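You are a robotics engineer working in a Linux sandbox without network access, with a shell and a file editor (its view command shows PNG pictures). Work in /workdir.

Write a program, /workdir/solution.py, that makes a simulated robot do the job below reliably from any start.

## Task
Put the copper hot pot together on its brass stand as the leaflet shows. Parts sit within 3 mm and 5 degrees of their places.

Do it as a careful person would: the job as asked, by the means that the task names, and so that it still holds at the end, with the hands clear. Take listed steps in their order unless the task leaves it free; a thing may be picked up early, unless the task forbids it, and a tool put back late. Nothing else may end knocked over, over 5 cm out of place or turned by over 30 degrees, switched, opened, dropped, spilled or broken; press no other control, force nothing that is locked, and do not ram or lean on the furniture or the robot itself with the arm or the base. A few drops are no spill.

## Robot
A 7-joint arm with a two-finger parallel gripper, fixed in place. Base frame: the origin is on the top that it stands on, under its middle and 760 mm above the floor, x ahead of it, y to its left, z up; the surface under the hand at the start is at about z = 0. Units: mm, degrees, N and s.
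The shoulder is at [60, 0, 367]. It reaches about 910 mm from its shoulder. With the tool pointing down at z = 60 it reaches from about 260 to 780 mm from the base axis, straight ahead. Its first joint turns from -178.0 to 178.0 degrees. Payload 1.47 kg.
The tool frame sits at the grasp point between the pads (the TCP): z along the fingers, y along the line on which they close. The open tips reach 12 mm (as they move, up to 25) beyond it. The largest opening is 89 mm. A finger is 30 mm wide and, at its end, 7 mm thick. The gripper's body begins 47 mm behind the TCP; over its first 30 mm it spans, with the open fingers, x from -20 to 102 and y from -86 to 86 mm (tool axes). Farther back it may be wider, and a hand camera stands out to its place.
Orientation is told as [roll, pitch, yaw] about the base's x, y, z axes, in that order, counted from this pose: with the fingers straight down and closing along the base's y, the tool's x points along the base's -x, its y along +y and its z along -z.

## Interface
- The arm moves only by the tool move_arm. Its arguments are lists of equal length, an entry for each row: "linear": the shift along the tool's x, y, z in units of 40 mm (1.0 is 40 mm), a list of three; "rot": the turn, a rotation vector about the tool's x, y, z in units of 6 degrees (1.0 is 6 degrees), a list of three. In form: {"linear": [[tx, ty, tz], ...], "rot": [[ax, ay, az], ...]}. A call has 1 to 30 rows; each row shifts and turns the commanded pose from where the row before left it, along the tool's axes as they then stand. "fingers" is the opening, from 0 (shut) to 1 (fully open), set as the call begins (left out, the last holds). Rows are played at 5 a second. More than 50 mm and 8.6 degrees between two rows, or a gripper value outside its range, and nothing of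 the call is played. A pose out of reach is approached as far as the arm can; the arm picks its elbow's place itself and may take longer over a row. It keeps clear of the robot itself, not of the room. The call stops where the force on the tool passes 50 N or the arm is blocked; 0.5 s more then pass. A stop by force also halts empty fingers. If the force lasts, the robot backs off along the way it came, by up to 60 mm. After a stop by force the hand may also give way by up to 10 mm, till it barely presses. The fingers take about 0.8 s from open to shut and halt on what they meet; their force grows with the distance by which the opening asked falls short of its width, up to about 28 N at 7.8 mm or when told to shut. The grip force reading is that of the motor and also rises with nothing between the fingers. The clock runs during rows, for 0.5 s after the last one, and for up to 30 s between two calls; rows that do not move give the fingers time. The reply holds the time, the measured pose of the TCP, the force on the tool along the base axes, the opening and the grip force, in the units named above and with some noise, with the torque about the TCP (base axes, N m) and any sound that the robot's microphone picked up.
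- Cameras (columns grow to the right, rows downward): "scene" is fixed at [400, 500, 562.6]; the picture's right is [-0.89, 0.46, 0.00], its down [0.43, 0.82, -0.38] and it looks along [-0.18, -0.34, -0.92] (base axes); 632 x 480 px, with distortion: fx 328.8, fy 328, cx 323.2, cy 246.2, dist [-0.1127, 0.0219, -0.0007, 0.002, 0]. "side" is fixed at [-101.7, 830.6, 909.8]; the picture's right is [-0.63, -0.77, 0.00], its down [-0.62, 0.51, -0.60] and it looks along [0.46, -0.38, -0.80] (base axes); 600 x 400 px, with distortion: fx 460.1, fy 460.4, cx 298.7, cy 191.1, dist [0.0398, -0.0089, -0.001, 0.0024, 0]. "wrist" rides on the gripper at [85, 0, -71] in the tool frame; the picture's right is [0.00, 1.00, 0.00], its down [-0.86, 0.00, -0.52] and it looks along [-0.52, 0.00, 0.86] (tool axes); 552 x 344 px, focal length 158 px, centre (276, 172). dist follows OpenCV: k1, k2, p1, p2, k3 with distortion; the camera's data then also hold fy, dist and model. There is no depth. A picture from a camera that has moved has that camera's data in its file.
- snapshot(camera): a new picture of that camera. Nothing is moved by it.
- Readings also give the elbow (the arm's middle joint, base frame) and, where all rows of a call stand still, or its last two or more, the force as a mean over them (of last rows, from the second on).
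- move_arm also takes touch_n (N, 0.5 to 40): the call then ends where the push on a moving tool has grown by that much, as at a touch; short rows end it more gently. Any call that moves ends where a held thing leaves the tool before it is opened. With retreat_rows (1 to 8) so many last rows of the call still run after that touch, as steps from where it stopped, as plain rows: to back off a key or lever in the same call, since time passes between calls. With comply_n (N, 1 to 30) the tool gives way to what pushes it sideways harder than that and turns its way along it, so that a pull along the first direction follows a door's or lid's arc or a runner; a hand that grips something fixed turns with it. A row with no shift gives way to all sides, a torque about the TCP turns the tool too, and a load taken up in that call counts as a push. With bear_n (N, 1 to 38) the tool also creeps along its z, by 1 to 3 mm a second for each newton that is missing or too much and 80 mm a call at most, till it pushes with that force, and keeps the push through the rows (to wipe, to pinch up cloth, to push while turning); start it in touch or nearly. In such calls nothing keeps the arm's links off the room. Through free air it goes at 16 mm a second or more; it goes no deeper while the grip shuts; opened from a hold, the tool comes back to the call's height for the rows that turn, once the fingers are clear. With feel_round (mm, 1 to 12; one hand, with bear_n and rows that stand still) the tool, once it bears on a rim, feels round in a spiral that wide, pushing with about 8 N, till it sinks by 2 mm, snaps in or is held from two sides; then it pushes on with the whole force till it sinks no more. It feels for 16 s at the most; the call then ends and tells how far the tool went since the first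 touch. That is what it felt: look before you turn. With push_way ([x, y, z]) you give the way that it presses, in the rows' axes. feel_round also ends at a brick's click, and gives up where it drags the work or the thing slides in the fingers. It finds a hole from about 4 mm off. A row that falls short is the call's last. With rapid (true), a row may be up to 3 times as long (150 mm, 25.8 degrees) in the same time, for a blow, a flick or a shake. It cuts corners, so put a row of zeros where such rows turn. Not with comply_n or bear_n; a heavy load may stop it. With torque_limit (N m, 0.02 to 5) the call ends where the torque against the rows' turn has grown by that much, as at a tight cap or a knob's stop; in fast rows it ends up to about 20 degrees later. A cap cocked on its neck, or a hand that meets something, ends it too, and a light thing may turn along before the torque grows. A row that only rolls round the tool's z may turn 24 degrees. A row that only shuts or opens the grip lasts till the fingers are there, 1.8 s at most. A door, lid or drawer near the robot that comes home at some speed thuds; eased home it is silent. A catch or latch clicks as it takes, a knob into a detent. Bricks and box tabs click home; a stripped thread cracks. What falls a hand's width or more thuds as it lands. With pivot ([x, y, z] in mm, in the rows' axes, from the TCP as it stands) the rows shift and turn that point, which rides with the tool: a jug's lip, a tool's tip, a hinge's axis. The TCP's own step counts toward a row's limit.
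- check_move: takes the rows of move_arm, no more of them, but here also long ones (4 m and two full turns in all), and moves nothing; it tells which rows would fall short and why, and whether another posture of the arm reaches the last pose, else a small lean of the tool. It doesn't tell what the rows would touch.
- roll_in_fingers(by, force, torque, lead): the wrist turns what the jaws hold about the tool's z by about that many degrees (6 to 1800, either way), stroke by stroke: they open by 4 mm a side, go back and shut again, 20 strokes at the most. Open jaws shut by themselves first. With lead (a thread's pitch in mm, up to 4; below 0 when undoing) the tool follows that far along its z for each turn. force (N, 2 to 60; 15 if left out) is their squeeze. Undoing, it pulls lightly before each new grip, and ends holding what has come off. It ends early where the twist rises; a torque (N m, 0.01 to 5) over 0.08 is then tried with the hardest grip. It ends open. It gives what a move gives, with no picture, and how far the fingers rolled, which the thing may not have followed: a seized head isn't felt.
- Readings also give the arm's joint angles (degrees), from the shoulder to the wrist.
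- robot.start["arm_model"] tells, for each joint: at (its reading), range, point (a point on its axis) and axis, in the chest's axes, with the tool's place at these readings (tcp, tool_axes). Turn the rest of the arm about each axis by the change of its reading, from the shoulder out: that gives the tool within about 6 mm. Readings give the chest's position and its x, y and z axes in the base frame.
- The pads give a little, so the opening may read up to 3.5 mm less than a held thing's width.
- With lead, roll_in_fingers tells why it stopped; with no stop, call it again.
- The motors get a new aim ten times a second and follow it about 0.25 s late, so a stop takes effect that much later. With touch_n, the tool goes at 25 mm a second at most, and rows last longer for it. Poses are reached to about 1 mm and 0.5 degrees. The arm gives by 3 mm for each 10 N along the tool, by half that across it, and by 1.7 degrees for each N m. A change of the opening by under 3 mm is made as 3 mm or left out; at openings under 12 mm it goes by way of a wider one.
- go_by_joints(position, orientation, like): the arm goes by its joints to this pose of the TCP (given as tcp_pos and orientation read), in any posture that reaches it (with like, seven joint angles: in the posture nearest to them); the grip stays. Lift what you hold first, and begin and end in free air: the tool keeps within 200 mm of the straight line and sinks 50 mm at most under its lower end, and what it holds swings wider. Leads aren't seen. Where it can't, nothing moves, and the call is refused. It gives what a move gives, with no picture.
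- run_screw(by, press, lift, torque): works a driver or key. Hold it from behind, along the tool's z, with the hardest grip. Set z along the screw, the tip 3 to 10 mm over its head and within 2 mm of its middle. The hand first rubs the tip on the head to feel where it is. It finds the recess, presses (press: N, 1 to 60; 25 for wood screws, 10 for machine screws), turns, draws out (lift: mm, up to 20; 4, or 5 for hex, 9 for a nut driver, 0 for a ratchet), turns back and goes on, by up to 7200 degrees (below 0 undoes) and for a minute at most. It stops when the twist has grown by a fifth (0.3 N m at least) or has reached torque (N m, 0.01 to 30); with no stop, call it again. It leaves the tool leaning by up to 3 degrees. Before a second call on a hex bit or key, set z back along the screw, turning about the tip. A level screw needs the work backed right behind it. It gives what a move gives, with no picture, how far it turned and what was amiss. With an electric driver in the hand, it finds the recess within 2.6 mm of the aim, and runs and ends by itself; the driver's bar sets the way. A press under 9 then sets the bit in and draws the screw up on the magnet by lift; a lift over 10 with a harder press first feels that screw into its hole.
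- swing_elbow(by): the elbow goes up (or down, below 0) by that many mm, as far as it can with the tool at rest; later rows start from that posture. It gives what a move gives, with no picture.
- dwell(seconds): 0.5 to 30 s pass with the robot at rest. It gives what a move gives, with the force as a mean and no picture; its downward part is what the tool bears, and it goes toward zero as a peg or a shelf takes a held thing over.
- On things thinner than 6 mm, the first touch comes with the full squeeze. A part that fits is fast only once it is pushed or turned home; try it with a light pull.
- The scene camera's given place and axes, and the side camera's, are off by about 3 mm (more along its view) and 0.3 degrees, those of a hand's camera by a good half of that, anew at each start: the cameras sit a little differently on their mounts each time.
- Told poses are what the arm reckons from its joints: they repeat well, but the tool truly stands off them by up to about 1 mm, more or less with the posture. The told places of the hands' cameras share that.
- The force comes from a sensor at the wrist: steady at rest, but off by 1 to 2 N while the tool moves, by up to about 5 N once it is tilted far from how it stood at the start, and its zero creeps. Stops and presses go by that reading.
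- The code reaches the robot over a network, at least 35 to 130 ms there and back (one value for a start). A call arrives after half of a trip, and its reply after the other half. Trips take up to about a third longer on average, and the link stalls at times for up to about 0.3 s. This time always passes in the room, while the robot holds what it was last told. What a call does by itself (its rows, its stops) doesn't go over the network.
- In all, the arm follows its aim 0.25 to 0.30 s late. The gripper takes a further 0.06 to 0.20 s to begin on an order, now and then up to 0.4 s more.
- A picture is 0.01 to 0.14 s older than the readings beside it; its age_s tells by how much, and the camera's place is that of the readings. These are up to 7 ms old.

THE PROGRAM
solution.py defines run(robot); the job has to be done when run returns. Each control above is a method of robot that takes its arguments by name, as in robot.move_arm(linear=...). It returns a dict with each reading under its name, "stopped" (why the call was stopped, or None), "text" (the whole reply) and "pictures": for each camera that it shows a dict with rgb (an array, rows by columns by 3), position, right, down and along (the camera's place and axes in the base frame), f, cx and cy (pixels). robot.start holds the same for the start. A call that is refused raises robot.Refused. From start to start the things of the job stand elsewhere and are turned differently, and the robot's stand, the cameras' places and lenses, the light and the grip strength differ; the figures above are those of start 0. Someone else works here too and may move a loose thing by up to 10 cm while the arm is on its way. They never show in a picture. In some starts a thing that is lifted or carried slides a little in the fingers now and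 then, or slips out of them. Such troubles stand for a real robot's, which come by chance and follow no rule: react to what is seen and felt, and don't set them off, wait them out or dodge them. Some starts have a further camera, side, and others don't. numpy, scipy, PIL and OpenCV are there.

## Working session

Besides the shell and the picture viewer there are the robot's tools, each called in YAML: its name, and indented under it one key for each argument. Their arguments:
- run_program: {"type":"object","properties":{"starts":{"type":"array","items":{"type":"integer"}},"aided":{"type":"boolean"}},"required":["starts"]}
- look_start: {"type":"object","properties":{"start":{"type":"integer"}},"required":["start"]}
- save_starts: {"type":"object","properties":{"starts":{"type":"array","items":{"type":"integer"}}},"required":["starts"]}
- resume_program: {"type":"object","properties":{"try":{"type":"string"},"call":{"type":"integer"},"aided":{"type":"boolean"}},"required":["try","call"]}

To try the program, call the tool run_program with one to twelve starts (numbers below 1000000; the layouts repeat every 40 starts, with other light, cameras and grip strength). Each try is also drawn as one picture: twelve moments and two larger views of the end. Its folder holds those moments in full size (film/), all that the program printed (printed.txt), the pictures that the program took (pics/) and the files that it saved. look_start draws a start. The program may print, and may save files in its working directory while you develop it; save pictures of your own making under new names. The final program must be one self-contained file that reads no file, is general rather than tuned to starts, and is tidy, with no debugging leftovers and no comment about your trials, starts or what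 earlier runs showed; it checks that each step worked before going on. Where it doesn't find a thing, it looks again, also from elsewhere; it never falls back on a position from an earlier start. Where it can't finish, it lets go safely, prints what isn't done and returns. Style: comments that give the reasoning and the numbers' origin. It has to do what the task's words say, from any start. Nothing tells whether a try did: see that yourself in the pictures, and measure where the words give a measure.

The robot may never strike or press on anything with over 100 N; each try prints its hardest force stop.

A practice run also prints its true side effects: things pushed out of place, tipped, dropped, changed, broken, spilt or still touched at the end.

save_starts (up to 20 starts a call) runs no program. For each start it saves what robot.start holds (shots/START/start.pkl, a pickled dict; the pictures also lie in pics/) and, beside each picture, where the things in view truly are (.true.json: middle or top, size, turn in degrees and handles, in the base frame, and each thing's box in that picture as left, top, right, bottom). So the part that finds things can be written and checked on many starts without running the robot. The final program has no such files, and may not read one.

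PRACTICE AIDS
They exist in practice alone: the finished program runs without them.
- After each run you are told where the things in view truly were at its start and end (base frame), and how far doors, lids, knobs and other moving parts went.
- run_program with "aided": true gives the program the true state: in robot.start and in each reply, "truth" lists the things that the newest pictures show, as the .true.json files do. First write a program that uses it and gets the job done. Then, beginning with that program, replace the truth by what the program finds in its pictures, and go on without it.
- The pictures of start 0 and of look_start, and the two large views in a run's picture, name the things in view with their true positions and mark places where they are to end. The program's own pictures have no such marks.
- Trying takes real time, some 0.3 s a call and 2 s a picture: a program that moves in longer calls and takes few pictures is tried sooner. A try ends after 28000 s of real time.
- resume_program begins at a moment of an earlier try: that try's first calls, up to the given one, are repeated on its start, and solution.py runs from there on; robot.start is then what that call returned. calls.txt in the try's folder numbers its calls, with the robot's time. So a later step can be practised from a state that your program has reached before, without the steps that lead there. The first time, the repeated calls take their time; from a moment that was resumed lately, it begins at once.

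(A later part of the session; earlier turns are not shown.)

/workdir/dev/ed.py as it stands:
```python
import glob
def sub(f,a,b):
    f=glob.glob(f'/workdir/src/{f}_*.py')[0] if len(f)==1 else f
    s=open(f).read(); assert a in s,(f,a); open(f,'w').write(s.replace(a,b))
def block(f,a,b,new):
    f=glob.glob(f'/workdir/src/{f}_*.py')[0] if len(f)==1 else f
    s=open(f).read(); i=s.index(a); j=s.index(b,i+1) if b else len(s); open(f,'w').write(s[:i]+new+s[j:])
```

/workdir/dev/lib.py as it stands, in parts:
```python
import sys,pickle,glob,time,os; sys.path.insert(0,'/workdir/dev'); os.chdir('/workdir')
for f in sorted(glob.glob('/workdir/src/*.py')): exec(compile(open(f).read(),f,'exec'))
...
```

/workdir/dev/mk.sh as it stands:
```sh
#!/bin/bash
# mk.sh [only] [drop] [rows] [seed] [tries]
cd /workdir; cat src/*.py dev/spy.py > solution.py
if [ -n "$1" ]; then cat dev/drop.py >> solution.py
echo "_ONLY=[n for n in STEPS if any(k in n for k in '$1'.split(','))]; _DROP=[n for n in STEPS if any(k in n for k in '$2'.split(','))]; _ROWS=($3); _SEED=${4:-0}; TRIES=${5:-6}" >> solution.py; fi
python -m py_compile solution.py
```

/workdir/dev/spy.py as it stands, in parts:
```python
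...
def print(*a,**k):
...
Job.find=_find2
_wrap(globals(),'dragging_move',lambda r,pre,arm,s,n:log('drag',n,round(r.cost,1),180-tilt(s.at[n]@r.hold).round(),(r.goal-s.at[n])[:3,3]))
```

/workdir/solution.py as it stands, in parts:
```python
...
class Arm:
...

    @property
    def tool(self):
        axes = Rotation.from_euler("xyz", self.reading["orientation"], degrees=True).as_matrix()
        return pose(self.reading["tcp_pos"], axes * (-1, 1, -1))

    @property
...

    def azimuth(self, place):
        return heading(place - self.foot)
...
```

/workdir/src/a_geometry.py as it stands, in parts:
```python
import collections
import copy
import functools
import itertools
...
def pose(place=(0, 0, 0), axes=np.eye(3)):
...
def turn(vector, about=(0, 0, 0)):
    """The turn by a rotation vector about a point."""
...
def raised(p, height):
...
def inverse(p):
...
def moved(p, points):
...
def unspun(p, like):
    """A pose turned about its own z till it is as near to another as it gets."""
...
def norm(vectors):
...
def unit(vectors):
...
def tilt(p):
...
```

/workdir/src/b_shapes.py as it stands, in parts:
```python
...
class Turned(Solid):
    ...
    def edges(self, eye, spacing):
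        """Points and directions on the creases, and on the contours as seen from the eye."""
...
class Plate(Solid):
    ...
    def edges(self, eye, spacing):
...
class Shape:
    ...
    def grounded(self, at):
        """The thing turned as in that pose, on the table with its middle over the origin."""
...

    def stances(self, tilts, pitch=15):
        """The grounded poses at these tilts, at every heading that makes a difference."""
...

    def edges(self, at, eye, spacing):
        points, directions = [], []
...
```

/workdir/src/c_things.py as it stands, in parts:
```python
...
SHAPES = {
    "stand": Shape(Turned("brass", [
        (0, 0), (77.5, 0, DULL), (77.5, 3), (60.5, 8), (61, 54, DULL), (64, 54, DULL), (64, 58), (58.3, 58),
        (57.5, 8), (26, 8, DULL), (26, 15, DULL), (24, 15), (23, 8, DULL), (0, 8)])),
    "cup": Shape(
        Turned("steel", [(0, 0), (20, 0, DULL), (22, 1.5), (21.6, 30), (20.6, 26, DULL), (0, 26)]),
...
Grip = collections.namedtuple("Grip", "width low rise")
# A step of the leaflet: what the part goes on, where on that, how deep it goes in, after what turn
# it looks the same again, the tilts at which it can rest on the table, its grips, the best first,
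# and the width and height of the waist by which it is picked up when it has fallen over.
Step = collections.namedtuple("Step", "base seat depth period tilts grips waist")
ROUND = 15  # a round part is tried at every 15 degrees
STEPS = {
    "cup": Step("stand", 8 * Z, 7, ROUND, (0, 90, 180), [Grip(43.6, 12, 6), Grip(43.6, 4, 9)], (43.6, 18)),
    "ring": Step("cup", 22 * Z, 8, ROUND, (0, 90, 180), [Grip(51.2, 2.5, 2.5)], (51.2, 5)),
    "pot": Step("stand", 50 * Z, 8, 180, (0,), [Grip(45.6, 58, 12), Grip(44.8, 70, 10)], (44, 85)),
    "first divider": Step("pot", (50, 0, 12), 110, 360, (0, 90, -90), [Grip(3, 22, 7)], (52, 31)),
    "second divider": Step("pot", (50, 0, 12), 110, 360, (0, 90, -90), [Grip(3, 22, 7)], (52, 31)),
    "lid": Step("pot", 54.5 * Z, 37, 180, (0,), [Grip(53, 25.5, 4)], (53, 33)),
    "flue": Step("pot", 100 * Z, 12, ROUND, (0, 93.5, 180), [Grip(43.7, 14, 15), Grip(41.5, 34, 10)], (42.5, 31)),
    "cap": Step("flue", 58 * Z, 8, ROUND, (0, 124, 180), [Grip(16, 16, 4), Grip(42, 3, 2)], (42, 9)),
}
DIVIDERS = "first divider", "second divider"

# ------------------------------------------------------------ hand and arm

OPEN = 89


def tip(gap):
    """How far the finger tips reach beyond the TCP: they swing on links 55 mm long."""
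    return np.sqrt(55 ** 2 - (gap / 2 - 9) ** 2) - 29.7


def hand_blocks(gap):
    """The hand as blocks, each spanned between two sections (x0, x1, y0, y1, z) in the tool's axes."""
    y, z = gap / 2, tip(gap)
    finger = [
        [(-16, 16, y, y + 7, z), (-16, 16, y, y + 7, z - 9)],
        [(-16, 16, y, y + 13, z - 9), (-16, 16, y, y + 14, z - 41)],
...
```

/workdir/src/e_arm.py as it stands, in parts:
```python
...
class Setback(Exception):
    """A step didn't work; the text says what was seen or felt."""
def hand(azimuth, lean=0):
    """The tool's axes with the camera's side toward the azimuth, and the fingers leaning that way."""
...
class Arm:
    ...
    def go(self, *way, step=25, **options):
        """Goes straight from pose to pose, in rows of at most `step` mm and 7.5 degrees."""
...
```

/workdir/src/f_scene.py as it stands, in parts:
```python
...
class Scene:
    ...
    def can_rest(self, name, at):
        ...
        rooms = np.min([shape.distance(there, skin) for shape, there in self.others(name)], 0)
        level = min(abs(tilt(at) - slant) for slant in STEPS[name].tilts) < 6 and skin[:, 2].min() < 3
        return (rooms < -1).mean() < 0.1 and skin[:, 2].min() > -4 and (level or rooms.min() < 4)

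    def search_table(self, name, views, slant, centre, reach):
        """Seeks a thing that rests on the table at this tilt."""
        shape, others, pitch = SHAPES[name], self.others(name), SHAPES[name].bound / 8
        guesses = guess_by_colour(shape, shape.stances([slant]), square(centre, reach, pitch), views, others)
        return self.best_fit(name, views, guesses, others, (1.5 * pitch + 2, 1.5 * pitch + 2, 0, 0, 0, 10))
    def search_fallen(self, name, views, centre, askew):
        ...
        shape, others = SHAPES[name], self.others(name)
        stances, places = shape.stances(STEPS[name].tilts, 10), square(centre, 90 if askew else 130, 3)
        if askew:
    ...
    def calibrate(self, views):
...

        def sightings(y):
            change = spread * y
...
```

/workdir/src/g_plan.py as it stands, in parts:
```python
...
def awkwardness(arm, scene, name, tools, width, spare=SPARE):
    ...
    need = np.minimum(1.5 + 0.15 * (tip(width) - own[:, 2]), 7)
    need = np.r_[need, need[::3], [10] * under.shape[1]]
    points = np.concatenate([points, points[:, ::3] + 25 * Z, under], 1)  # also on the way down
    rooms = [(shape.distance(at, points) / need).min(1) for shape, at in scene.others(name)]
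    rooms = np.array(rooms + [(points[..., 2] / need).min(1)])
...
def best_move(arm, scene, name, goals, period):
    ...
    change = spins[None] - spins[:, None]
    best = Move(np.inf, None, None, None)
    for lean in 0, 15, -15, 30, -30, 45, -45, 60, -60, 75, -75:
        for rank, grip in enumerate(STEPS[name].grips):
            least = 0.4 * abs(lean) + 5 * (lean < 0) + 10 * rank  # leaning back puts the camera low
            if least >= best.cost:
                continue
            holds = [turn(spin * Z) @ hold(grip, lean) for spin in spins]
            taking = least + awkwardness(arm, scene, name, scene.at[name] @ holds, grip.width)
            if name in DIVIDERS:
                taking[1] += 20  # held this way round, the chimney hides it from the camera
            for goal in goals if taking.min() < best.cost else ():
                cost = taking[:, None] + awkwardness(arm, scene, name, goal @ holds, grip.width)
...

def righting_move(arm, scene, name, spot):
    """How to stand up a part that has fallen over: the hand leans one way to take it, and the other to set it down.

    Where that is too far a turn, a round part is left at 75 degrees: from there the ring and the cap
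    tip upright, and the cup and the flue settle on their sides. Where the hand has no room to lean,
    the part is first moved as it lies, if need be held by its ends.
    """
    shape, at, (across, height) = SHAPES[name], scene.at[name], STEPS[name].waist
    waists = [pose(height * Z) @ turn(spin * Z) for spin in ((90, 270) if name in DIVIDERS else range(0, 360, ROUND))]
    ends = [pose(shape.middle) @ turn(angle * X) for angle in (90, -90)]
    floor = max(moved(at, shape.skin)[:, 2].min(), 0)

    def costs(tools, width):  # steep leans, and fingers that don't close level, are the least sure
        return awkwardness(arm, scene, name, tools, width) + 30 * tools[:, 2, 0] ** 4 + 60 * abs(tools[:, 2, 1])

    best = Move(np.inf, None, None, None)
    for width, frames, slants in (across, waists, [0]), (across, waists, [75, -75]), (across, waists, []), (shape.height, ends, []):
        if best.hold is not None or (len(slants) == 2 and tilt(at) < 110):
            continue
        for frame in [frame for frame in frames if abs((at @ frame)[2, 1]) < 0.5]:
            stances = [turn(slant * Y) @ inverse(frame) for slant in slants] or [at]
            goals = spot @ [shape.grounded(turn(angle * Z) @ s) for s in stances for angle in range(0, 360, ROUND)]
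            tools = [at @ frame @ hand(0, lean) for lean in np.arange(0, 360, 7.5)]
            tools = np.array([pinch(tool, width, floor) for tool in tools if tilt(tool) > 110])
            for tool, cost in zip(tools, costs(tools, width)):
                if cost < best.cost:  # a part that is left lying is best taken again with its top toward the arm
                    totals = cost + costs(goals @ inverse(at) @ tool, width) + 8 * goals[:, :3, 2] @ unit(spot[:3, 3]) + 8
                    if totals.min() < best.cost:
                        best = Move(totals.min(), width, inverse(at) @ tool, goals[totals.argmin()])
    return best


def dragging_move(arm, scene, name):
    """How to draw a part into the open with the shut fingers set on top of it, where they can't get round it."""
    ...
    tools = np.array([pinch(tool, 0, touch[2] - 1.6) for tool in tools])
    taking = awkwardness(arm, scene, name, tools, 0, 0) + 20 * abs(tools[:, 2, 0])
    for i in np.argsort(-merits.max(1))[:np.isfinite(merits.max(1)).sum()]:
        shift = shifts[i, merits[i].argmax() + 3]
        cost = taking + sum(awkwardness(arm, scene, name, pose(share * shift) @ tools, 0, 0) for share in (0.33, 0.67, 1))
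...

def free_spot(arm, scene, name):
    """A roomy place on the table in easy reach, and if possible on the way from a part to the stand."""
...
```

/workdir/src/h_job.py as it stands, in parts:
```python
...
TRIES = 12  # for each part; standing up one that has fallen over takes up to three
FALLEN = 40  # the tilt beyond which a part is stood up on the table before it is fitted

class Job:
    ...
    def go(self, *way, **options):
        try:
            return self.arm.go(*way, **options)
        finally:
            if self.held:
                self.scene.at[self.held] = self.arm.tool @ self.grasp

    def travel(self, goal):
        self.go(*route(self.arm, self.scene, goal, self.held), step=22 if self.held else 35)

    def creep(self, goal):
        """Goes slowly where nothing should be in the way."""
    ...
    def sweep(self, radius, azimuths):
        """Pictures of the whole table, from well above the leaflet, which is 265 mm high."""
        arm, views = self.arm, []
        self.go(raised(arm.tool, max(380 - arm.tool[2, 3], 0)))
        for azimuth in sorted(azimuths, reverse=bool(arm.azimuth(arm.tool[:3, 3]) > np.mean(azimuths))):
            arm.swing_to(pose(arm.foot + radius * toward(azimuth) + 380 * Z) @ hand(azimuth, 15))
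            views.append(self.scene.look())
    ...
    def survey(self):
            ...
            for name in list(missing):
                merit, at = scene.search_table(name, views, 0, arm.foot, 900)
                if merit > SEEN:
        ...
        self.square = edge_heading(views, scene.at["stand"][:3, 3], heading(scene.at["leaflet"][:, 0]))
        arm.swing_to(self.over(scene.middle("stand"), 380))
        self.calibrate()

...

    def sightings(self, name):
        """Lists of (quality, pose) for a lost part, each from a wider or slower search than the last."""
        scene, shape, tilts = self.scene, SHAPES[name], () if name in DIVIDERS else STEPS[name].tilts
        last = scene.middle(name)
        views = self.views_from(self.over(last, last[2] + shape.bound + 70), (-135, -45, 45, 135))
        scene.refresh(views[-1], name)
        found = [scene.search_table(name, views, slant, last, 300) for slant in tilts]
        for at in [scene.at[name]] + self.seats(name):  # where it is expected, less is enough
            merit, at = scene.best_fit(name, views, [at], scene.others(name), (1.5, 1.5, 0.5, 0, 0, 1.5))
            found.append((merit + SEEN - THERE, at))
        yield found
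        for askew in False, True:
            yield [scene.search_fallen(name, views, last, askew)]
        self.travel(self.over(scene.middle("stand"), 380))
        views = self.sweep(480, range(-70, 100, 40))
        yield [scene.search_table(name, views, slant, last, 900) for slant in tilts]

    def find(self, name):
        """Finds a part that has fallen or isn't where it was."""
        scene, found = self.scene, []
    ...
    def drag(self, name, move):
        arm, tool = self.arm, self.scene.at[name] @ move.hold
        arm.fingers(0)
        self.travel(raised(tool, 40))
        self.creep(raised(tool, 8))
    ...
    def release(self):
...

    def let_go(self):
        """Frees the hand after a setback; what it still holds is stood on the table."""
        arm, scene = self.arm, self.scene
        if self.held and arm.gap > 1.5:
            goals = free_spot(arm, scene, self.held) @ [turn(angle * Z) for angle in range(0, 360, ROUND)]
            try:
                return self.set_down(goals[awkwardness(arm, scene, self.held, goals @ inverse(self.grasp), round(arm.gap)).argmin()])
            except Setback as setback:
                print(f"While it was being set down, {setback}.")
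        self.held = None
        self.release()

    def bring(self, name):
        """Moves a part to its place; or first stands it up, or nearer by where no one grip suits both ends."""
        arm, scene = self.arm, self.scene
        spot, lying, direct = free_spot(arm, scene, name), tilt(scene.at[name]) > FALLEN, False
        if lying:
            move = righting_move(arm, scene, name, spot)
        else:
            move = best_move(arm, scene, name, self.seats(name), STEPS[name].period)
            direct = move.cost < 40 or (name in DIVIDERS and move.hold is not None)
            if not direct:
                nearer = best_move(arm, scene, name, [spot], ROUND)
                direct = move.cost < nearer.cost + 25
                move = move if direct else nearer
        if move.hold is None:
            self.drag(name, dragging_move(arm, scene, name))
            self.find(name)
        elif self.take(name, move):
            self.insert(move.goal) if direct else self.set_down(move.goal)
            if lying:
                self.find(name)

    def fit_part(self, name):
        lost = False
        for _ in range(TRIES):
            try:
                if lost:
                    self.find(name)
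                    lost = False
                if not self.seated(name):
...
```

```bash
cd /workdir; cp -r src /workdir/dev/src_bak_0645; cat > /tmp/e1.py <<'EOF'
import sys; sys.path.insert(0,'/workdir/dev')
from ed import *
# stances as rotation vectors
block('b','    def stances(self','    def edges(self, at','''    def stances(self, rests, pitch=15):
        """The grounded poses after these turns, at every heading that makes a difference."""
        return [self.grounded(turn(angle * Z) @ turn(rest)) for rest in rests
                for angle in ([0] if self.body.round and norm(rest) % 180 == 0 else range(0, 360, pitch))]

''')
block('c','# A step of the leaflet','DIVIDERS = ','''# A step of the leaflet: what the part goes on, where on that, how deep it goes in, after what turn
# it looks the same again, and its grips, the best first.
Step = collections.namedtuple("Step", "base seat depth period grips")
ROUND = 15  # a round part is tried at every 15 degrees
STEPS = {
    "cup": Step("stand", 8 * Z, 7, ROUND, [Grip(43.6, 12, 6), Grip(43.6, 4, 9)]),
    "ring": Step("cup", 22 * Z, 8, ROUND, [Grip(51.2, 2.5, 2.5)]),
    "pot": Step("stand", 50 * Z, 8, 180, [Grip(45.6, 58, 12), Grip(44.8, 70, 10)]),
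    "first divider": Step("pot", (50, 0, 12), 110, 360, [Grip(3, 22, 7)]),
    "second divider": Step("pot", (50, 0, 12), 110, 360, [Grip(3, 22, 7)]),
    "lid": Step("pot", 54.5 * Z, 37, 180, [Grip(53, 25.5, 4)]),
    "flue": Step("pot", 100 * Z, 12, ROUND, [Grip(43.7, 14, 15), Grip(41.5, 34, 10)]),
    "cap": Step("flue", 58 * Z, 8, ROUND, [Grip(16, 16, 4), Grip(42, 3, 2)]),
}
''')
sub('c','''DIVIDERS = "first divider", "second divider"
''','''DIVIDERS = "first divider", "second divider"

# A part that falls: the turns, from upright on, after which it can rest on the table, and the waists
# by which it can then be picked up, each as width, height and the headings that it has on the part.
Fall = collections.namedtuple("Fall", "rests waists")
ANY = range(0, 360, ROUND)
FALLS = {
    "cup": Fall(np.outer((0, 90, 180), X), [(43.6, 18, ANY)]),
    "ring": Fall(np.outer((0, 90, 180), X), [(51.2, 5, ANY)]),
    "pot": Fall([0 * X], [(44, 85, ANY)]),
    "lid": Fall([0 * X], [(53, 33, ANY)]),
    "flue": Fall(np.outer((0, 93.5, 180), X), [(42.5, 31, ANY)]),
    "cap": Fall(np.outer((0, 124, 180), X), [(42, 9, ANY)]),
    **dict.fromkeys(DIVIDERS, Fall([0 * X, 90 * X, -90 * X, 54 * Y, 90 * Y, -90 * Y, 180 * Y],
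                                   [(3, 21, (0, 180)), (52, 31, (90, 270))])),
}
''')
sub('f','min(abs(tilt(at) - slant) for slant in STEPS[name].tilts)','min(abs(tilt(at) - norm(FALLS[name].rests)))')
sub('f','''    def search_table(self, name, views, slant, centre, reach):
        """Seeks a thing that rests on the table at this tilt."""''','''    def search_table(self, name, views, centre, reach, rest=0 * X):
        """Seeks a thing that stands on the table, or that rests there after the given turn."""''')
sub('f','shape.stances([slant])','shape.stances([rest])')
sub('f','shape.stances(STEPS[name].tilts, 10)','shape.stances(FALLS[name].rests, 10)')
sub('h','scene.search_table(name, views, 0, arm.foot, 900)','scene.search_table(name, views, arm.foot, 900)')
sub('g','''    need = np.r_[need, need[::3], [10] * under.shape[1]]
    points = np.concatenate([points, points[:, ::3] + 25 * Z, under], 1)  # also on the way down
''','''    need = np.r_[need, need, [10] * under.shape[1]]
    coming = points + np.outer(np.resize(range(10, 80, 10), len(own)), Z)  # samples of the way down
    points = np.concatenate([points, coming, under], 1)
''')
block('g','def righting_move','def dragging_move','''def righting_move(arm, scene, name, spot):
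    """How to stand up a part that has fallen over: the hand leans one way to take it, and the other to set it down.

    Where that is too far a turn, the part is left at 75 degrees: from there the ring and the cap
    tip upright, and the others settle on their sides. Where the hand has no room to lean, the
    part is first moved as it lies, if need be held by its ends.
    """
    shape, at = SHAPES[name], scene.at[name]
    waists = [(width, pose(height * Z) @ turn(spin * Z)) for width, height, spins in FALLS[name].waists for spin in spins]
    ends = [(shape.height, pose(shape.middle) @ turn(angle * X)) for angle in (90, -90)]
    floor = max(moved(at, shape.skin)[:, 2].min(), 0)

    def costs(tools, width):  # steep leans, and fingers that don't close level, are the least sure
        return awkwardness(arm, scene, name, tools, width) + 30 * tools[:, 2, 0] ** 4 + 60 * abs(tools[:, 2, 1])

    best = Move(np.inf, None, None, None)
    for grips, slants in (waists, [0]), (waists * (tilt(at) > 110), [75, -75]), (waists, []), (ends, []):
        for width, frame in [(width, frame) for width, frame in grips if abs((at @ frame)[2, 1]) < 0.5]:
            stances = [turn(slant * Y) @ inverse(frame) for slant in slants] or [at]
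            goals = spot @ [shape.grounded(turn(angle * Z) @ stance) for stance in stances for angle in ANY]
            tools = [at @ frame @ hand(0, lean) for lean in np.arange(0, 360, 7.5)]
            tools = np.array([pinch(tool, width, floor) for tool in tools if tilt(tool) > 110])
            for tool, cost in zip(tools, costs(tools, width)):
                if cost < best.cost:  # a part that is left lying is best taken again with its top toward the arm
                    totals = cost + costs(goals @ inverse(at) @ tool, width) + 8 * goals[:, :3, 2] @ unit(spot[:3, 3]) + 8
                    if totals.min() < best.cost:
                        best = Move(totals.min(), width, inverse(at) @ tool, goals[totals.argmin()])
        if best.hold is not None:
            break
    return best


''')
sub('g','(waists * (tilt(at) > 110), [75, -75])','(waists if tilt(at) > 110 else [], [75, -75])')
block('g','    for i in np.argsort(-merits.max(1))','def free_spot','''    best = Move(np.inf, None, None, None)
    for i in np.flatnonzero(np.isfinite(merits.max(1))):
        shift = shifts[i, merits[i].argmax() + 3]
        on_the_way = [awkwardness(arm, scene, name, pose(share * shift) @ tools, 0, 0) for share in (0.33, 0.67, 1)]
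        cost = taking + np.mean(on_the_way, 0) - merits[i].max()
        if cost.min() < best.cost:
            best = Move(cost.min(), 0, inverse(at) @ tools[cost.argmin()], pose(shift) @ at)
    return best


''')
sub('g','''    taking = awkwardness(arm, scene, name, tools, 0, 0) + 20 * abs(tools[:, 2, 0])
''','''    taking = awkwardness(arm, scene, name, tools, 0, 0) + 20 * abs(tools[:, 2, 0])
    tools, taking = tools[taking.argsort()[:20]], np.sort(taking)[:20]
''')
block('h','    def sightings','    def find','''    def sightings(self, name):
        """Lists of (quality, pose) for a lost part, each from a wider or slower search than the last."""
        scene, last = self.scene, self.scene.middle(name)
        rests = [] if name in DIVIDERS else FALLS[name].rests  # steel has no colour to go by
        views = self.views_from(self.over(last, last[2] + SHAPES[name].bound + 70), (-135, -45, 45, 135))
        scene.refresh(views[-1], name)
        found = [scene.search_table(name, views, last, 300, rest) for rest in rests]
        for at in [seat for seat in self.seats(name) if norm(seat[:2, 3] - last[:2]) < 10] or [scene.at[name]]:
            merit, at = scene.best_fit(name, views, [at], scene.others(name), (1.5, 1.5, 0.5, 0, 0, 1.5))
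            found.append((merit + SEEN - THERE, at))  # where it is expected, less is enough
        yield found
        for askew in False, True:
            yield [scene.search_fallen(name, views, last, askew)]
        self.rise()
        views = self.sweep(480, range(-70, 100, 40))
        self.rise()
        yield [scene.search_table(name, views, last, 900, rest) for rest in rests]

''')
sub('h','''    def creep(self, goal):''','''    def rise(self):
        """Goes up above everything, and by the joints to over the stand, which undoes a cramped posture."""
        with contextlib.suppress(Setback):  # from a cramped posture the tool may get only near the aim
            self.go(raised(self.arm.tool, max(HIGH - self.arm.tool[2, 3], 0)))
        self.arm.swing_to(self.over(self.scene.middle("stand"), HIGH))

    def creep(self, goal):''')
sub('h','''        """Pictures of the whole table, from well above the leaflet, which is 265 mm high."""''','''        """Pictures of the whole table."""''')
sub('h','max(380 - arm.tool','max(HIGH - arm.tool')
sub('h','+ 380 * Z','+ HIGH * Z')
sub('h','''        arm.swing_to(self.over(scene.middle("stand"), 380))
''','''        self.rise()
''')
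sub('h','''FALLEN = 40''','''HIGH = 380  # well above the leaflet, which is the tallest thing at 265 mm
FALLEN = 40''')
sub('a','import copy\n','import contextlib\nimport copy\n')
EOF
python /tmp/e1.py; grep -n "fell short" -B6 runs/023*/*/log.txt | head -60; ls runs | tail -3; cat dev/qs.py
```

```text
023_start16
023_start20
023_start23
import re,sys,glob,collections,numpy as np
D=collections.defaultdict(list)
for L in sorted(glob.glob(f'/workdir/runs/{sys.argv[1]}/log.txt')):
    ls=open(L).read().split('\n')
    for i,l in enumerate(ls):
        m=re.search(r'refit ([a-z ]+) (True|False) \[([-\d., ]+)\]',l)
        if m:
            who=glob.glob(L[:-7]+'v_'+l[1:4]+'*')[0].split('_')[-1][:-4]
            D[who,m[1].split()[-1]].append(max(eval(m[3]+',')))
        m=re.search(r'take ([a-z ]+) True q ([\d.]+)',l)
        if m: D['between',m[1].split()[-1]].append(float(m[2]))
        m=re.search(r'^\[004.*search (\w+) ([\d.]+)',l)
        if m: D['survey',m[1]].append(float(m[2]))
for w in sorted({k[0] for k in D}): print(w,'; '.join(f"{k[1]} {min(v):.2f}/{np.median(v):.2f}" for k,v in D.items() if k[0]==w))grep: runs/023*/*/log.txt: No such file or directory
```

```bash
cd /workdir; cat > /tmp/e2.py <<'EOF'
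import sys; sys.path.insert(0,'/workdir/dev')
from ed import *
sub('h','[seat for seat in self.seats(name) if norm(seat[:2, 3] - last[:2]) < 10] or [scene.at[name]]','[scene.at[name]] + [seat for seat in self.seats(name) if norm(seat[:2, 3] - last[:2]) < 30]')
block('h','    def let_go','XXXX' and None,'''    def let_go(self):
        """Frees the hand after a setback; what it still holds is stood on the table."""
        arm, scene = self.arm, self.scene
        for _ in range(3):
            if self.held and arm.gap > 1.5:
                goals = free_spot(arm, scene, self.held) @ [turn(angle * Z) for angle in ANY]
                costs = awkwardness(arm, scene, self.held, goals @ inverse(self.grasp), round(arm.gap))
                with contextlib.suppress(Setback):
                    return self.set_down(goals[costs.argmin()])
        with contextlib.suppress(Setback):
            self.release()

    def bring(self, name):
        """Moves a part to its place; or first stands it up, or nearer by where no one grip suits both ends."""
        arm, scene, seats = self.arm, self.scene, self.seats(name)
        spot, lying, direct = free_spot(arm, scene, name), tilt(scene.at[name]) > FALLEN, False
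        if lying:
            move = righting_move(arm, scene, name, spot)
        else:
            move = best_move(arm, scene, name, seats, STEPS[name].period)
            direct = move.cost < 40 or (name in DIVIDERS and move.hold is not None)
            if not direct:  # a divider is set down turned as in its slot, so that the slot's grip suits it there
                nearer = (best_move(arm, scene, name, [unspun(spot, seat) for seat in seats], 360) if name in DIVIDERS
                          else best_move(arm, scene, name, [spot], ROUND))
                direct = move.cost < nearer.cost + 25
                move = move if direct else nearer
        if move.hold is None:
            self.drag(name, dragging_move(arm, scene, name))
            self.find(name)
        elif self.take(name, move):
            self.insert(move.goal) if direct else self.set_down(move.goal)
            if lying:
                self.find(name)

    def fit_part(self, name):
        lost = False
        for _ in range(TRIES):
            try:
                if lost:
                    self.find(name)
                    lost = False
                if not self.seated(name):
                    self.bring(name)
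                if self.seated(name) and self.check(name):
                    self.scene.on[name] = STEPS[name].base
                    self.done.append(name)
                    return
            except Setback as setback:
                print(f"Setback with the {name}: {setback}.")
                self.let_go()
                if "fell short" in str(setback):
                    self.rise()
                lost = True
        raise Setback(f"the {name} isn't in its place after {TRIES} tries")


def run(robot):
    job = Job(robot)
    try:
        job.survey()
        for name in STEPS:
            job.fit_part(name)
        print("The hot pot is put together.")
    except (Setback, robot.Refused) as trouble:
        print(f"Stopped: {trouble}. Not done: {', '.join(name for name in STEPS if name not in job.done)}.")
    with contextlib.suppress(robot.Refused):
        job.let_go()
''')
sub('h','''            return self.arm.go(*way, **options)
        finally:
''','''            return self.arm.go(*way, **options)
        except Setback as setback:
            if "left the tool" in str(setback):
                self.scene.at[self.held], self.held = self.arm.tool @ self.grasp, None
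            raise
        finally:
''')
sub('h','''        arm, tool = self.arm, self.scene.at[name] @ move.hold
        arm.fingers(0)
''','''        if move.hold is None:
            raise Setback(f"the hand can't get at the {name}")
        arm, tool = self.arm, self.scene.at[name] @ move.hold
        arm.fingers(0)
''')
EOF
python /tmp/e2.py; grep -h "left the tool" runs/0[12]*/log.txt | grep -v '; x' | cut -c1-220 | head -20
```

```text
go [477. 299. 237.] err [0.4 0.2 0.6] [-0.06  0.08  0.06] [0.2, 0.4, 0.2] 0.0 257.6 stopped in row 8: the held thing left the tool; the commanded pose is  
go [591.  48. 271.] err [  -1.     0.  -100.2] [-0.12  0.19  0.13] [0.2, 0.0, 0.0] 0.0 297.7 stopped in row 5: the held thing left the tool; the commanded pose is  
go [426. 263. 271.] err [  0.   -0.1 -82.4] [-0.06  0.08  0.1 ] [0.5, 0.3, 0.3] 0.0 304.3 stopped in row 6: the held thing left the tool; the commanded pose is  
go [530.   41.  168.3] err [  75.3 -113.    -0.2] [  0.09  -0.05 -10.73] [0.1, -0.4, -0.1] 20.8 115.8 stopped in row 7: the held thing left the tool; the commanded pose is  
go [ 632.  -120.   132.1] err [-271.6  208.4    0.6] [-0.14  0.18 37.51] [-0.3, -0.4, -0.2] 0.0 217.0 stopped in row 6: the held thing left the tool; the commanded pose is  
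go [617. 149. 271.] err [ 0.4 -0.4  1.5] [-0.02 -0.32 -0.08] [-0.5, -0.8, 0.5] 0.0 273.0 stopped in row 10: the held thing left the tool; the commanded pose is 
go [430. 426. 239.] err [ -0.9  -0.7 -34.2] [-0.08  0.07  0.18] [-0.1, -0.2, 0.0] 0.0 12.8 stopped in row 7: the held thing left the tool; the commanded pose is  
go [403.  311.  237.7] err [ -0.7   0.1 -64.6] [-0.22 -0.06  0.1 ] [0.1, -0.1, 0.2] 0.0 58.5 stopped in row 6: the held thing left the tool; the commanded pose is  
go [611.  -79.  237.4] err [   0.3   -0.2 -166.3] [ 0.08 -0.11 -0.04] [0.0, -0.2, -0.1] 39.5 84.4 stopped in row 5: the held thing left the tool; the commanded pose is  
go [613.  -81.   49.4] err [ 2.7 -0.5  4.8] [0.   0.   0.13] [0.4, -0.3, -0.3] 0.0 100.9 stopped in row 9: the held thing left the tool; the commanded pose is  
go [632.  107.  237.7] err [ 1.00e-01  1.00e-01 -1.37e+02] [ 0.23 -0.16  0.1 ] [0.8, -0.2, -0.3] 36.7 112.0 stopped in row 8: the held thing left the tool; the commanded pose is  
go [245.  371.  237.7] err [-1.000e-01  2.000e-01 -1.512e+02] [ 0.   0.  -0.1] [-0.2, -0.2, -0.8] 38.0 84.2 stopped in row 7: the held thing left the tool; the commanded pose is  
[017 t110 c53] STOP stopped in row 8: the held thing left the tool; the commanded pose is now the measured one [595.2, 65.9, 112.8] [0.1, 0.1, 0.2]
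[017 t112 c53] SAY Setback with the ring: the held thing left the tool.
[037 t358 c197] STOP stopped in row 3: the held thing left the tool; the commanded pose is now the measured one [561.0, 1.8, 169.6] [0.3, 0.2, -0.1]
[037 t359 c197] SAY Setback with the first divider: the held thing left the tool.
[026 t222 c126] STOP stopped in row 12: the held thing left the tool; the commanded pose is now the measured one [590.4, -46.7, 167.8] [-0.4, -0.7, 0.1]
[026 t226 c126] SAY Setback with the pot: the held thing left the tool.
[064 t482 c202] STOP stopped in row 5: the held thing left the tool; the commanded pose is now the measured one [446.8, 359.7, 62.0] [0.3, -0.6, -0.1]
[064 t484 c202] SAY Setback with the cap: the held thing left the tool.
```

```bash
cd /workdir; cat > /tmp/e3.py <<'EOF'
import sys; sys.path.insert(0,'/workdir/dev')
from ed import *
sub('h','''        except Setback as setback:
            if "left the tool" in str(setback):
                self.scene.at[self.held], self.held = self.arm.tool @ self.grasp, None
            raise
''','')
sub('h','if self.held and arm.gap > 1.5:','if self.held and arm.holding:')
sub('e','''    def azimuth(self''','''    @property
    def holding(self):
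        return self.gap > 1.5 and "left the tool" not in str(self.reading["stopped"])

    def azimuth(self''')
sub('/workdir/dev/spy.py',"180-tilt(s.at[n]@r.hold).round(),(r.goal-s.at[n])[:3,3]))","r.hold is not None and (180-tilt(s.at[n]@r.hold).round(),(r.goal-s.at[n])[:3,3])))")
EOF
python /tmp/e3.py; dev/mk.sh; python -m pyflakes solution.py 2>&1 | head
```

```text
python3.13: No module named pyflakes
```

run_program:
  starts: [26,28,29,30,31,32,33,34,35,36]
  aided: true

```text
start 26: the program ran to its end; ended at 1229 s after 475 calls; force stops 0; side effects: hp divider1 on the floor; picture: runs/024_start26/film.png
truly, at the start (base frame, mm): steel fuel cup middle [746.0, 39.0, 15.0], turned -51.0 degrees; black flame ring middle [808.0, -91.0, 10.0], turned -153.0 degrees; copper chimney pot middle [637.0, -165.0, 56.0], turned 53.0 degrees; steel divider middle [494.0, 270.0, 27.0], turned -69.0 degrees; steel divider middle [449.0, 253.0, 27.0], turned 111.0 degrees; copper ring lid middle [311.0, 130.0, 19.0], turned 131.0 degrees; brass flue middle [388.0, 450.0, 33.0], turned -99.0 degrees; damper cap middle [601.0, 211.0, 15.0], turned 42.0 degrees; brass burner stand middle [530.0, 41.0, 29.0], turned 130.0 degrees; leaflet middle [404.0, -243.0, 133.0], turned 132.0 degrees; divider rack middle [472.0, 262.0, 9.0], turned 111.0 degrees
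truly, at the end (base frame, mm): steel fuel cup middle [531.0, 41.0, 23.0], turned -44.0 degrees; black flame ring middle [531.0, 41.0, 40.0], turned -145.0 degrees; copper chimney pot middle [531.0, 41.0, 106.0], turned 130.0 degrees; steel divider middle [1353.0, 35.0, -739.0], turned 0.0 degrees; steel divider middle [449.0, 253.0, 27.0], turned 111.0 degrees; copper ring lid middle [311.0, 130.0, 19.0], turned 131.0 degrees; brass flue middle [388.0, 450.0, 33.0], turned -99.0 degrees; damper cap middle [601.0, 211.0, 15.0], turned 42.0 degrees
The cup has slid by 6 mm in the fingers.
The ring has slid by 2 mm in the fingers.
The pot has slid by 2 mm in the fingers.
Setback with the first divider: the held thing left the tool.
Setback with the first divider: the arm was blocked (forearm on something outside).
Setback with the first divider: the first divider is nowhere to be seen.
Setback with the first divider: the first divider is nowhere to be seen.
Setback with the first divider: the first divider is nowhere to be seen.
Setback with the first divider: the first divider is nowhere to be seen.
Setback with the first divider: the first divider is nowhere to be seen.
Setback with the first divider: the first divider is nowhere to be seen.
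Setback with the first divider: the first divider is nowhere to be seen.
Setback with the first divider: the first divider is nowhere to be seen.
Setback with the first divider: the first divider is nowhere to be seen.
Setback with the first divider: the first divider is nowhere to be seen.
Stopped: the first divider isn't in its place after 12 tries. Not done: first divider, second divider, lid, flue, cap.

start 28: the program ran to its end; ended at 520 s after 219 calls; force stops 0; side effects: none; picture: runs/024_start28/film.png
truly, at the start (base frame, mm): steel fuel cup middle [772.0, -57.0, 15.0], turned 21.0 degrees; black flame ring middle [400.0, -88.0, 10.0], turned -99.0 degrees; copper chimney pot middle [671.0, -177.0, 56.0], turned -118.0 degrees; steel divider middle [532.0, 224.0, 27.0], turned -50.0 degrees; steel divider middle [495.0, 193.0, 27.0], turned 130.0 degrees; copper ring lid middle [301.0, 104.0, 19.0], turned 131.0 degrees; brass flue middle [325.0, 289.0, 33.0], turned -85.0 degrees; damper cap middle [404.0, 428.0, 15.0], turned 33.0 degrees; leaflet middle [366.0, -303.0, 133.0], turned 133.0 degrees; brass burner stand middle [530.0, 41.0, 29.0], turned 130.0 degrees
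truly, at the end (base frame, mm): steel fuel cup middle [531.0, 41.0, 23.0], turned -44.0 degrees; black flame ring middle [531.0, 42.0, 40.0], turned -89.0 degrees; copper chimney pot middle [530.0, 42.0, 106.0], turned -50.0 degrees; steel divider middle [497.0, 81.0, 83.0], turned 129.0 degrees; steel divider middle [561.0, 4.0, 83.0], turned -50.0 degrees; copper ring lid middle [530.0, 42.0, 123.0], turned 128.0 degrees; brass flue middle [530.0, 42.0, 183.0], turned -125.0 degrees; damper cap middle [529.0, 41.0, 223.0], turned -2.0 degrees; brass burner stand middle [530.0, 41.0, 29.0], turned 130.0 degrees; divider rack middle [512.0, 207.0, 9.0], turned 130.0 degrees
The pot has slid by 5 mm in the fingers.
The flue has slid by 1 mm in the fingers.
The hot pot is put together.

start 29: the program ran to its end; ended at 484 s after 208 calls; force stops 0; side effects: none; picture: runs/024_start29/film.png
truly, at the start (base frame, mm): steel fuel cup middle [235.0, -439.0, 15.0], turned 131.0 degrees; black flame ring middle [555.0, -419.0, 10.0], turned -166.0 degrees; copper chimney pot middle [441.0, -635.0, 56.0], turned 87.0 degrees; steel divider middle [540.0, -207.0, 27.0], turned -115.0 degrees; steel divider middle [496.0, -187.0, 27.0], turned 65.0 degrees; copper ring lid middle [320.0, -116.0, 19.0], turned 90.0 degrees; brass flue middle [534.0, 16.0, 33.0], turned -73.0 degrees; damper cap middle [536.0, -101.0, 15.0], turned -92.0 degrees; leaflet middle [52.0, -444.0, 133.0], turned 80.0 degrees
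truly, at the end (base frame, mm): steel fuel cup middle [405.0, -346.0, 23.0], turned 156.0 degrees; black flame ring middle [405.0, -346.0, 40.0], turned -145.0 degrees; copper chimney pot middle [404.0, -345.0, 106.0], turned 86.0 degrees; steel divider middle [407.0, -294.0, 83.0], turned 86.0 degrees; steel divider middle [400.0, -394.0, 83.0], turned -94.0 degrees; copper ring lid middle [404.0, -345.0, 123.0], turned 87.0 degrees; brass flue middle [404.0, -344.0, 183.0], turned -122.0 degrees; damper cap middle [404.0, -344.0, 223.0], turned -126.0 degrees; brass burner stand middle [404.0, -346.0, 29.0], turned 85.0 degrees; divider rack middle [515.0, -196.0, 9.0], turned 65.0 degrees; leaflet middle [52.0, -444.0, 133.0], turned 80.0 degrees
The pot has slid by 6 mm in the fingers.
The lid has slid by 4 mm in the fingers.
The hot pot is put together.

start 30: the program ran to its end; ended at 691 s after 279 calls; force stops 0; side effects: none; picture: runs/024_start30/film.png
truly, at the start (base frame, mm): steel fuel cup middle [544.0, -542.0, 15.0], turned 109.0 degrees; black flame ring middle [541.0, -671.0, 10.0], turned -100.0 degrees; copper chimney pot middle [386.0, -543.0, 56.0], turned 92.0 degrees; steel divider middle [617.0, -233.0, 27.0], turned -98.0 degrees; steel divider middle [569.0, -226.0, 27.0], turned 82.0 degrees; copper ring lid middle [388.0, -140.0, 19.0], turned 19.0 degrees; brass flue middle [615.0, -120.0, 33.0], turned -175.0 degrees; damper cap middle [596.0, 32.0, 15.0], turned -8.0 degrees; leaflet middle [101.0, -440.0, 133.0], turned 92.0 degrees; brass burner stand middle [454.0, -346.0, 29.0], turned 85.0 degrees
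truly, at the end (base frame, mm): steel fuel cup middle [454.0, -346.0, 23.0], turned 119.0 degrees; black flame ring middle [455.0, -347.0, 40.0], turned -104.0 degrees; copper chimney pot middle [454.0, -347.0, 106.0], turned 85.0 degrees; steel divider middle [458.0, -298.0, 83.0], turned 85.0 degrees; steel divider middle [449.0, -397.0, 83.0], turned -96.0 degrees; copper ring lid middle [454.0, -348.0, 123.0], turned 83.0 degrees; brass flue middle [454.0, -347.0, 183.0], turned 165.0 degrees; damper cap middle [454.0, -347.0, 223.0], turned -50.0 degrees; brass burner stand middle [454.0, -346.0, 29.0], turned 85.0 degrees; divider rack middle [590.0, -229.0, 9.0], turned 82.0 degrees; leaflet middle [101.0, -440.0, 133.0], turned 92.0 degrees
The cup has slid by 1 mm in the fingers.
Setback with the cap: the cap isn't between the fingers.
The cap has slid by 6 mm in the fingers.
The hot pot is put together.

start 31: the program ran to its end; ended at 566 s after 229 calls; force stops 0; side effects: none; picture: runs/024_start31/film.png
truly, at the start (base frame, mm): steel fuel cup middle [492.0, 31.0, 15.0], turned 10.0 degrees; black flame ring middle [633.0, 275.0, 10.0], turned -75.0 degrees; copper chimney pot middle [666.0, -22.0, 56.0], turned 122.0 degrees; steel divider middle [559.0, 375.0, 27.0], turned -47.0 degrees; steel divider middle [524.0, 342.0, 27.0], turned 133.0 degrees; copper ring lid middle [264.0, 310.0, 19.0], turned -45.0 degrees; brass flue middle [328.0, 429.0, 33.0], turned 22.0 degrees; damper cap middle [403.0, 517.0, 15.0], turned -131.0 degrees; divider rack middle [541.0, 359.0, 9.0], turned 133.0 degrees; brass burner stand middle [530.0, 183.0, 29.0], turned 130.0 degrees
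truly, at the end (base frame, mm): steel fuel cup middle [530.0, 183.0, 23.0], turned 35.0 degrees; black flame ring middle [531.0, 184.0, 40.0], turned -80.0 degrees; copper chimney pot middle [531.0, 182.0, 106.0], turned 128.0 degrees; steel divider middle [501.0, 222.0, 83.0], turned 128.0 degrees; steel divider middle [561.0, 143.0, 83.0], turned -52.0 degrees; copper ring lid middle [532.0, 183.0, 123.0], turned -52.0 degrees; brass flue middle [532.0, 183.0, 183.0], turned -14.0 degrees; damper cap middle [532.0, 183.0, 223.0], turned -167.0 degrees; brass burner stand middle [530.0, 183.0, 29.0], turned 130.0 degrees; divider rack middle [541.0, 359.0, 9.0], turned 133.0 degrees; leaflet middle [422.0, -124.0, 133.0], turned 134.0 degrees
The ring has slid by 2 mm in the fingers.
The flue has slid by 1 mm in the fingers.
The hot pot is put together.

start 32: the program ran to its end; ended at 494 s after 204 calls; force stops 0; side effects: none; picture: runs/024_start32/film.png
truly, at the start (base frame, mm): steel fuel cup middle [714.0, -182.0, 15.0], turned 41.0 degrees; black flame ring middle [511.0, 205.0, 10.0], turned -14.0 degrees; copper chimney pot middle [553.0, -141.0, 56.0], turned 137.0 degrees; steel divider middle [397.0, 234.0, 27.0], turned -50.0 degrees; steel divider middle [360.0, 204.0, 27.0], turned 130.0 degrees; copper ring lid middle [227.0, 110.0, 19.0], turned -63.0 degrees; brass flue middle [322.0, 376.0, 33.0], turned -36.0 degrees; damper cap middle [274.0, 271.0, 15.0], turned -138.0 degrees; divider rack middle [378.0, 219.0, 9.0], turned 130.0 degrees; brass burner stand middle [460.0, 41.0, 29.0], turned 130.0 degrees
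truly, at the end (base frame, mm): steel fuel cup middle [460.0, 42.0, 23.0], turned 64.0 degrees; black flame ring middle [461.0, 42.0, 40.0], turned -20.0 degrees; copper chimney pot middle [460.0, 42.0, 106.0], turned 128.0 degrees; steel divider middle [491.0, 3.0, 83.0], turned -52.0 degrees; steel divider middle [430.0, 81.0, 83.0], turned 128.0 degrees; copper ring lid middle [461.0, 42.0, 123.0], turned -52.0 degrees; brass flue middle [460.0, 42.0, 183.0], turned -88.0 degrees; damper cap middle [460.0, 42.0, 223.0], turned -173.0 degrees; brass burner stand middle [460.0, 41.0, 29.0], turned 130.0 degrees; divider rack middle [379.0, 219.0, 9.0], turned 130.0 degrees
The flue has slid by 1 mm in the fingers.
The hot pot is put together.

start 33: the program ran to its end; ended at 547 s after 222 calls; force stops 0; side effects: none; picture: runs/024_start33/film.png
truly, at the start (base frame, mm): steel fuel cup middle [654.0, -38.0, 15.0], turned -47.0 degrees; black flame ring middle [716.0, 56.0, 10.0], turned -113.0 degrees; copper chimney pot middle [766.0, -177.0, 56.0], turned -83.0 degrees; steel divider middle [555.0, 271.0, 27.0], turned -52.0 degrees; steel divider middle [517.0, 241.0, 27.0], turned 128.0 degrees; copper ring lid middle [285.0, 215.0, 19.0], turned -164.0 degrees; brass flue middle [446.0, 378.0, 33.0], turned -133.0 degrees; damper cap middle [361.0, 363.0, 15.0], turned -95.0 degrees; brass burner stand middle [530.0, 41.0, 29.0], turned 130.0 degrees; divider rack middle [536.0, 256.0, 9.0], turned 128.0 degrees
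truly, at the end (base frame, mm): steel fuel cup middle [531.0, 41.0, 23.0], turned -36.0 degrees; black flame ring middle [531.0, 41.0, 40.0], turned -109.0 degrees; copper chimney pot middle [531.0, 41.0, 106.0], turned -51.0 degrees; steel divider middle [562.0, 2.0, 83.0], turned -51.0 degrees; steel divider middle [500.0, 79.0, 83.0], turned 129.0 degrees; copper ring lid middle [532.0, 41.0, 123.0], turned 128.0 degrees; brass flue middle [532.0, 40.0, 183.0], turned -171.0 degrees; damper cap middle [532.0, 40.0, 223.0], turned -129.0 degrees; brass burner stand middle [530.0, 41.0, 29.0], turned 130.0 degrees; divider rack middle [536.0, 257.0, 9.0], turned 128.0 degrees
Setback with the ring: the ring isn't between the fingers.
The hot pot is put together.

start 34: the program ran to its end; ended at 491 s after 203 calls; force stops 0; side effects: none; picture: runs/024_start34/film.png
truly, at the start (base frame, mm): steel fuel cup middle [754.0, -41.0, 15.0], turned 118.0 degrees; black flame ring middle [843.0, -125.0, 10.0], turned -166.0 degrees; copper chimney pot middle [686.0, -219.0, 56.0], turned 30.0 degrees; steel divider middle [568.0, 253.0, 27.0], turned -51.0 degrees; steel divider middle [530.0, 223.0, 27.0], turned 129.0 degrees; copper ring lid middle [308.0, 189.0, 19.0], turned 93.0 degrees; brass flue middle [474.0, 342.0, 33.0], turned -145.0 degrees; damper cap middle [392.0, 360.0, 15.0], turned -47.0 degrees; divider rack middle [549.0, 238.0, 9.0], turned 129.0 degrees
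truly, at the end (base frame, mm): steel fuel cup middle [531.0, 42.0, 23.0], turned 128.0 degrees; black flame ring middle [531.0, 42.0, 40.0], turned -127.0 degrees; copper chimney pot middle [531.0, 42.0, 106.0], turned 129.0 degrees; steel divider middle [562.0, 3.0, 83.0], turned -51.0 degrees; steel divider middle [499.0, 81.0, 83.0], turned 130.0 degrees; copper ring lid middle [530.0, 41.0, 123.0], turned 129.0 degrees; brass flue middle [531.0, 42.0, 183.0], turned 178.0 degrees; damper cap middle [530.0, 43.0, 223.0], turned -82.0 degrees; brass burner stand middle [530.0, 41.0, 29.0], turned 130.0 degrees; divider rack middle [549.0, 238.0, 9.0], turned 129.0 degrees
The hot pot is put together.

start 35: the program ran to its end; ended at 951 s after 463 calls; force stops 0; side effects: none; picture: runs/024_start35/film.png
truly, at the start (base frame, mm): steel fuel cup middle [714.0, 27.0, 15.0], turned -167.0 degrees; black flame ring middle [644.0, -63.0, 10.0], turned -47.0 degrees; copper chimney pot middle [711.0, -241.0, 56.0], turned -55.0 degrees; steel divider middle [529.0, 251.0, 27.0], turned -66.0 degrees; steel divider middle [486.0, 231.0, 27.0], turned 114.0 degrees; copper ring lid middle [233.0, 104.0, 19.0], turned 28.0 degrees; brass flue middle [406.0, 339.0, 33.0], turned -143.0 degrees; damper cap middle [614.0, 193.0, 15.0], turned -82.0 degrees; brass burner stand middle [530.0, 41.0, 29.0], turned 130.0 degrees; leaflet middle [335.0, -291.0, 133.0], turned 132.0 degrees; divider rack middle [507.0, 241.0, 9.0], turned 114.0 degrees
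truly, at the end (base frame, mm): steel fuel cup middle [531.0, 41.0, 23.0], turned -158.0 degrees; black flame ring middle [531.0, 41.0, 40.0], turned -23.0 degrees; copper chimney pot middle [530.0, 40.0, 106.0], turned -51.0 degrees; steel divider middle [530.0, 251.0, 27.0], turned -66.0 degrees; steel divider middle [410.0, 156.0, 2.0], turned -108.0 degrees; copper ring lid middle [233.0, 104.0, 19.0], turned 28.0 degrees; brass flue middle [406.0, 339.0, 33.0], turned -143.0 degrees; damper cap middle [614.0, 193.0, 15.0], turned -82.0 degrees; divider rack middle [508.0, 241.0, 9.0], turned 114.0 degrees; brass burner stand middle [530.0, 41.0, 29.0], turned 130.0 degrees
The pot has slid by 10 mm in the fingers.
Setback with the first divider: the held thing left the tool.
Setback with the first divider: the held thing left the tool.
Setback with the first divider: the held thing left the tool.
Stopped: the first divider isn't in its place after 12 tries. Not done: first divider, second divider, lid, flue, cap.

start 36: the program ran to its end; ended at 620 s after 270 calls; force stops 0; side effects: none; picture: runs/024_start36/film.png
truly, at the start (base frame, mm): steel fuel cup middle [761.0, 162.0, 15.0], turned -158.0 degrees; black flame ring middle [876.0, 44.0, 10.0], turned 138.0 degrees; copper chimney pot middle [740.0, -87.0, 56.0], turned 148.0 degrees; steel divider middle [612.0, 336.0, 27.0], turned -33.0 degrees; steel divider middle [586.0, 296.0, 27.0], turned 147.0 degrees; copper ring lid middle [371.0, 198.0, 19.0], turned 125.0 degrees; brass flue middle [495.0, 276.0, 33.0], turned 38.0 degrees; damper cap middle [419.0, 443.0, 15.0], turned -140.0 degrees; divider rack middle [599.0, 316.0, 9.0], turned 147.0 degrees
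truly, at the end (base frame, mm): steel fuel cup middle [602.0, 112.0, 23.0], turned -161.0 degrees; black flame ring middle [602.0, 113.0, 40.0], turned 179.0 degrees; copper chimney pot middle [602.0, 112.0, 106.0], turned 127.0 degrees; steel divider middle [572.0, 153.0, 83.0], turned 127.0 degrees; steel divider middle [632.0, 73.0, 83.0], turned -53.0 degrees; copper ring lid middle [602.0, 112.0, 123.0], turned 127.0 degrees; brass flue middle [602.0, 113.0, 183.0], turned 15.0 degrees; damper cap middle [602.0, 113.0, 223.0], turned -175.0 degrees; brass burner stand middle [601.0, 112.0, 29.0], turned 130.0 degrees; divider rack middle [599.0, 316.0, 9.0], turned 146.0 degrees
The cup has slid by 1 mm in the fingers.
The hot pot is put together.
```

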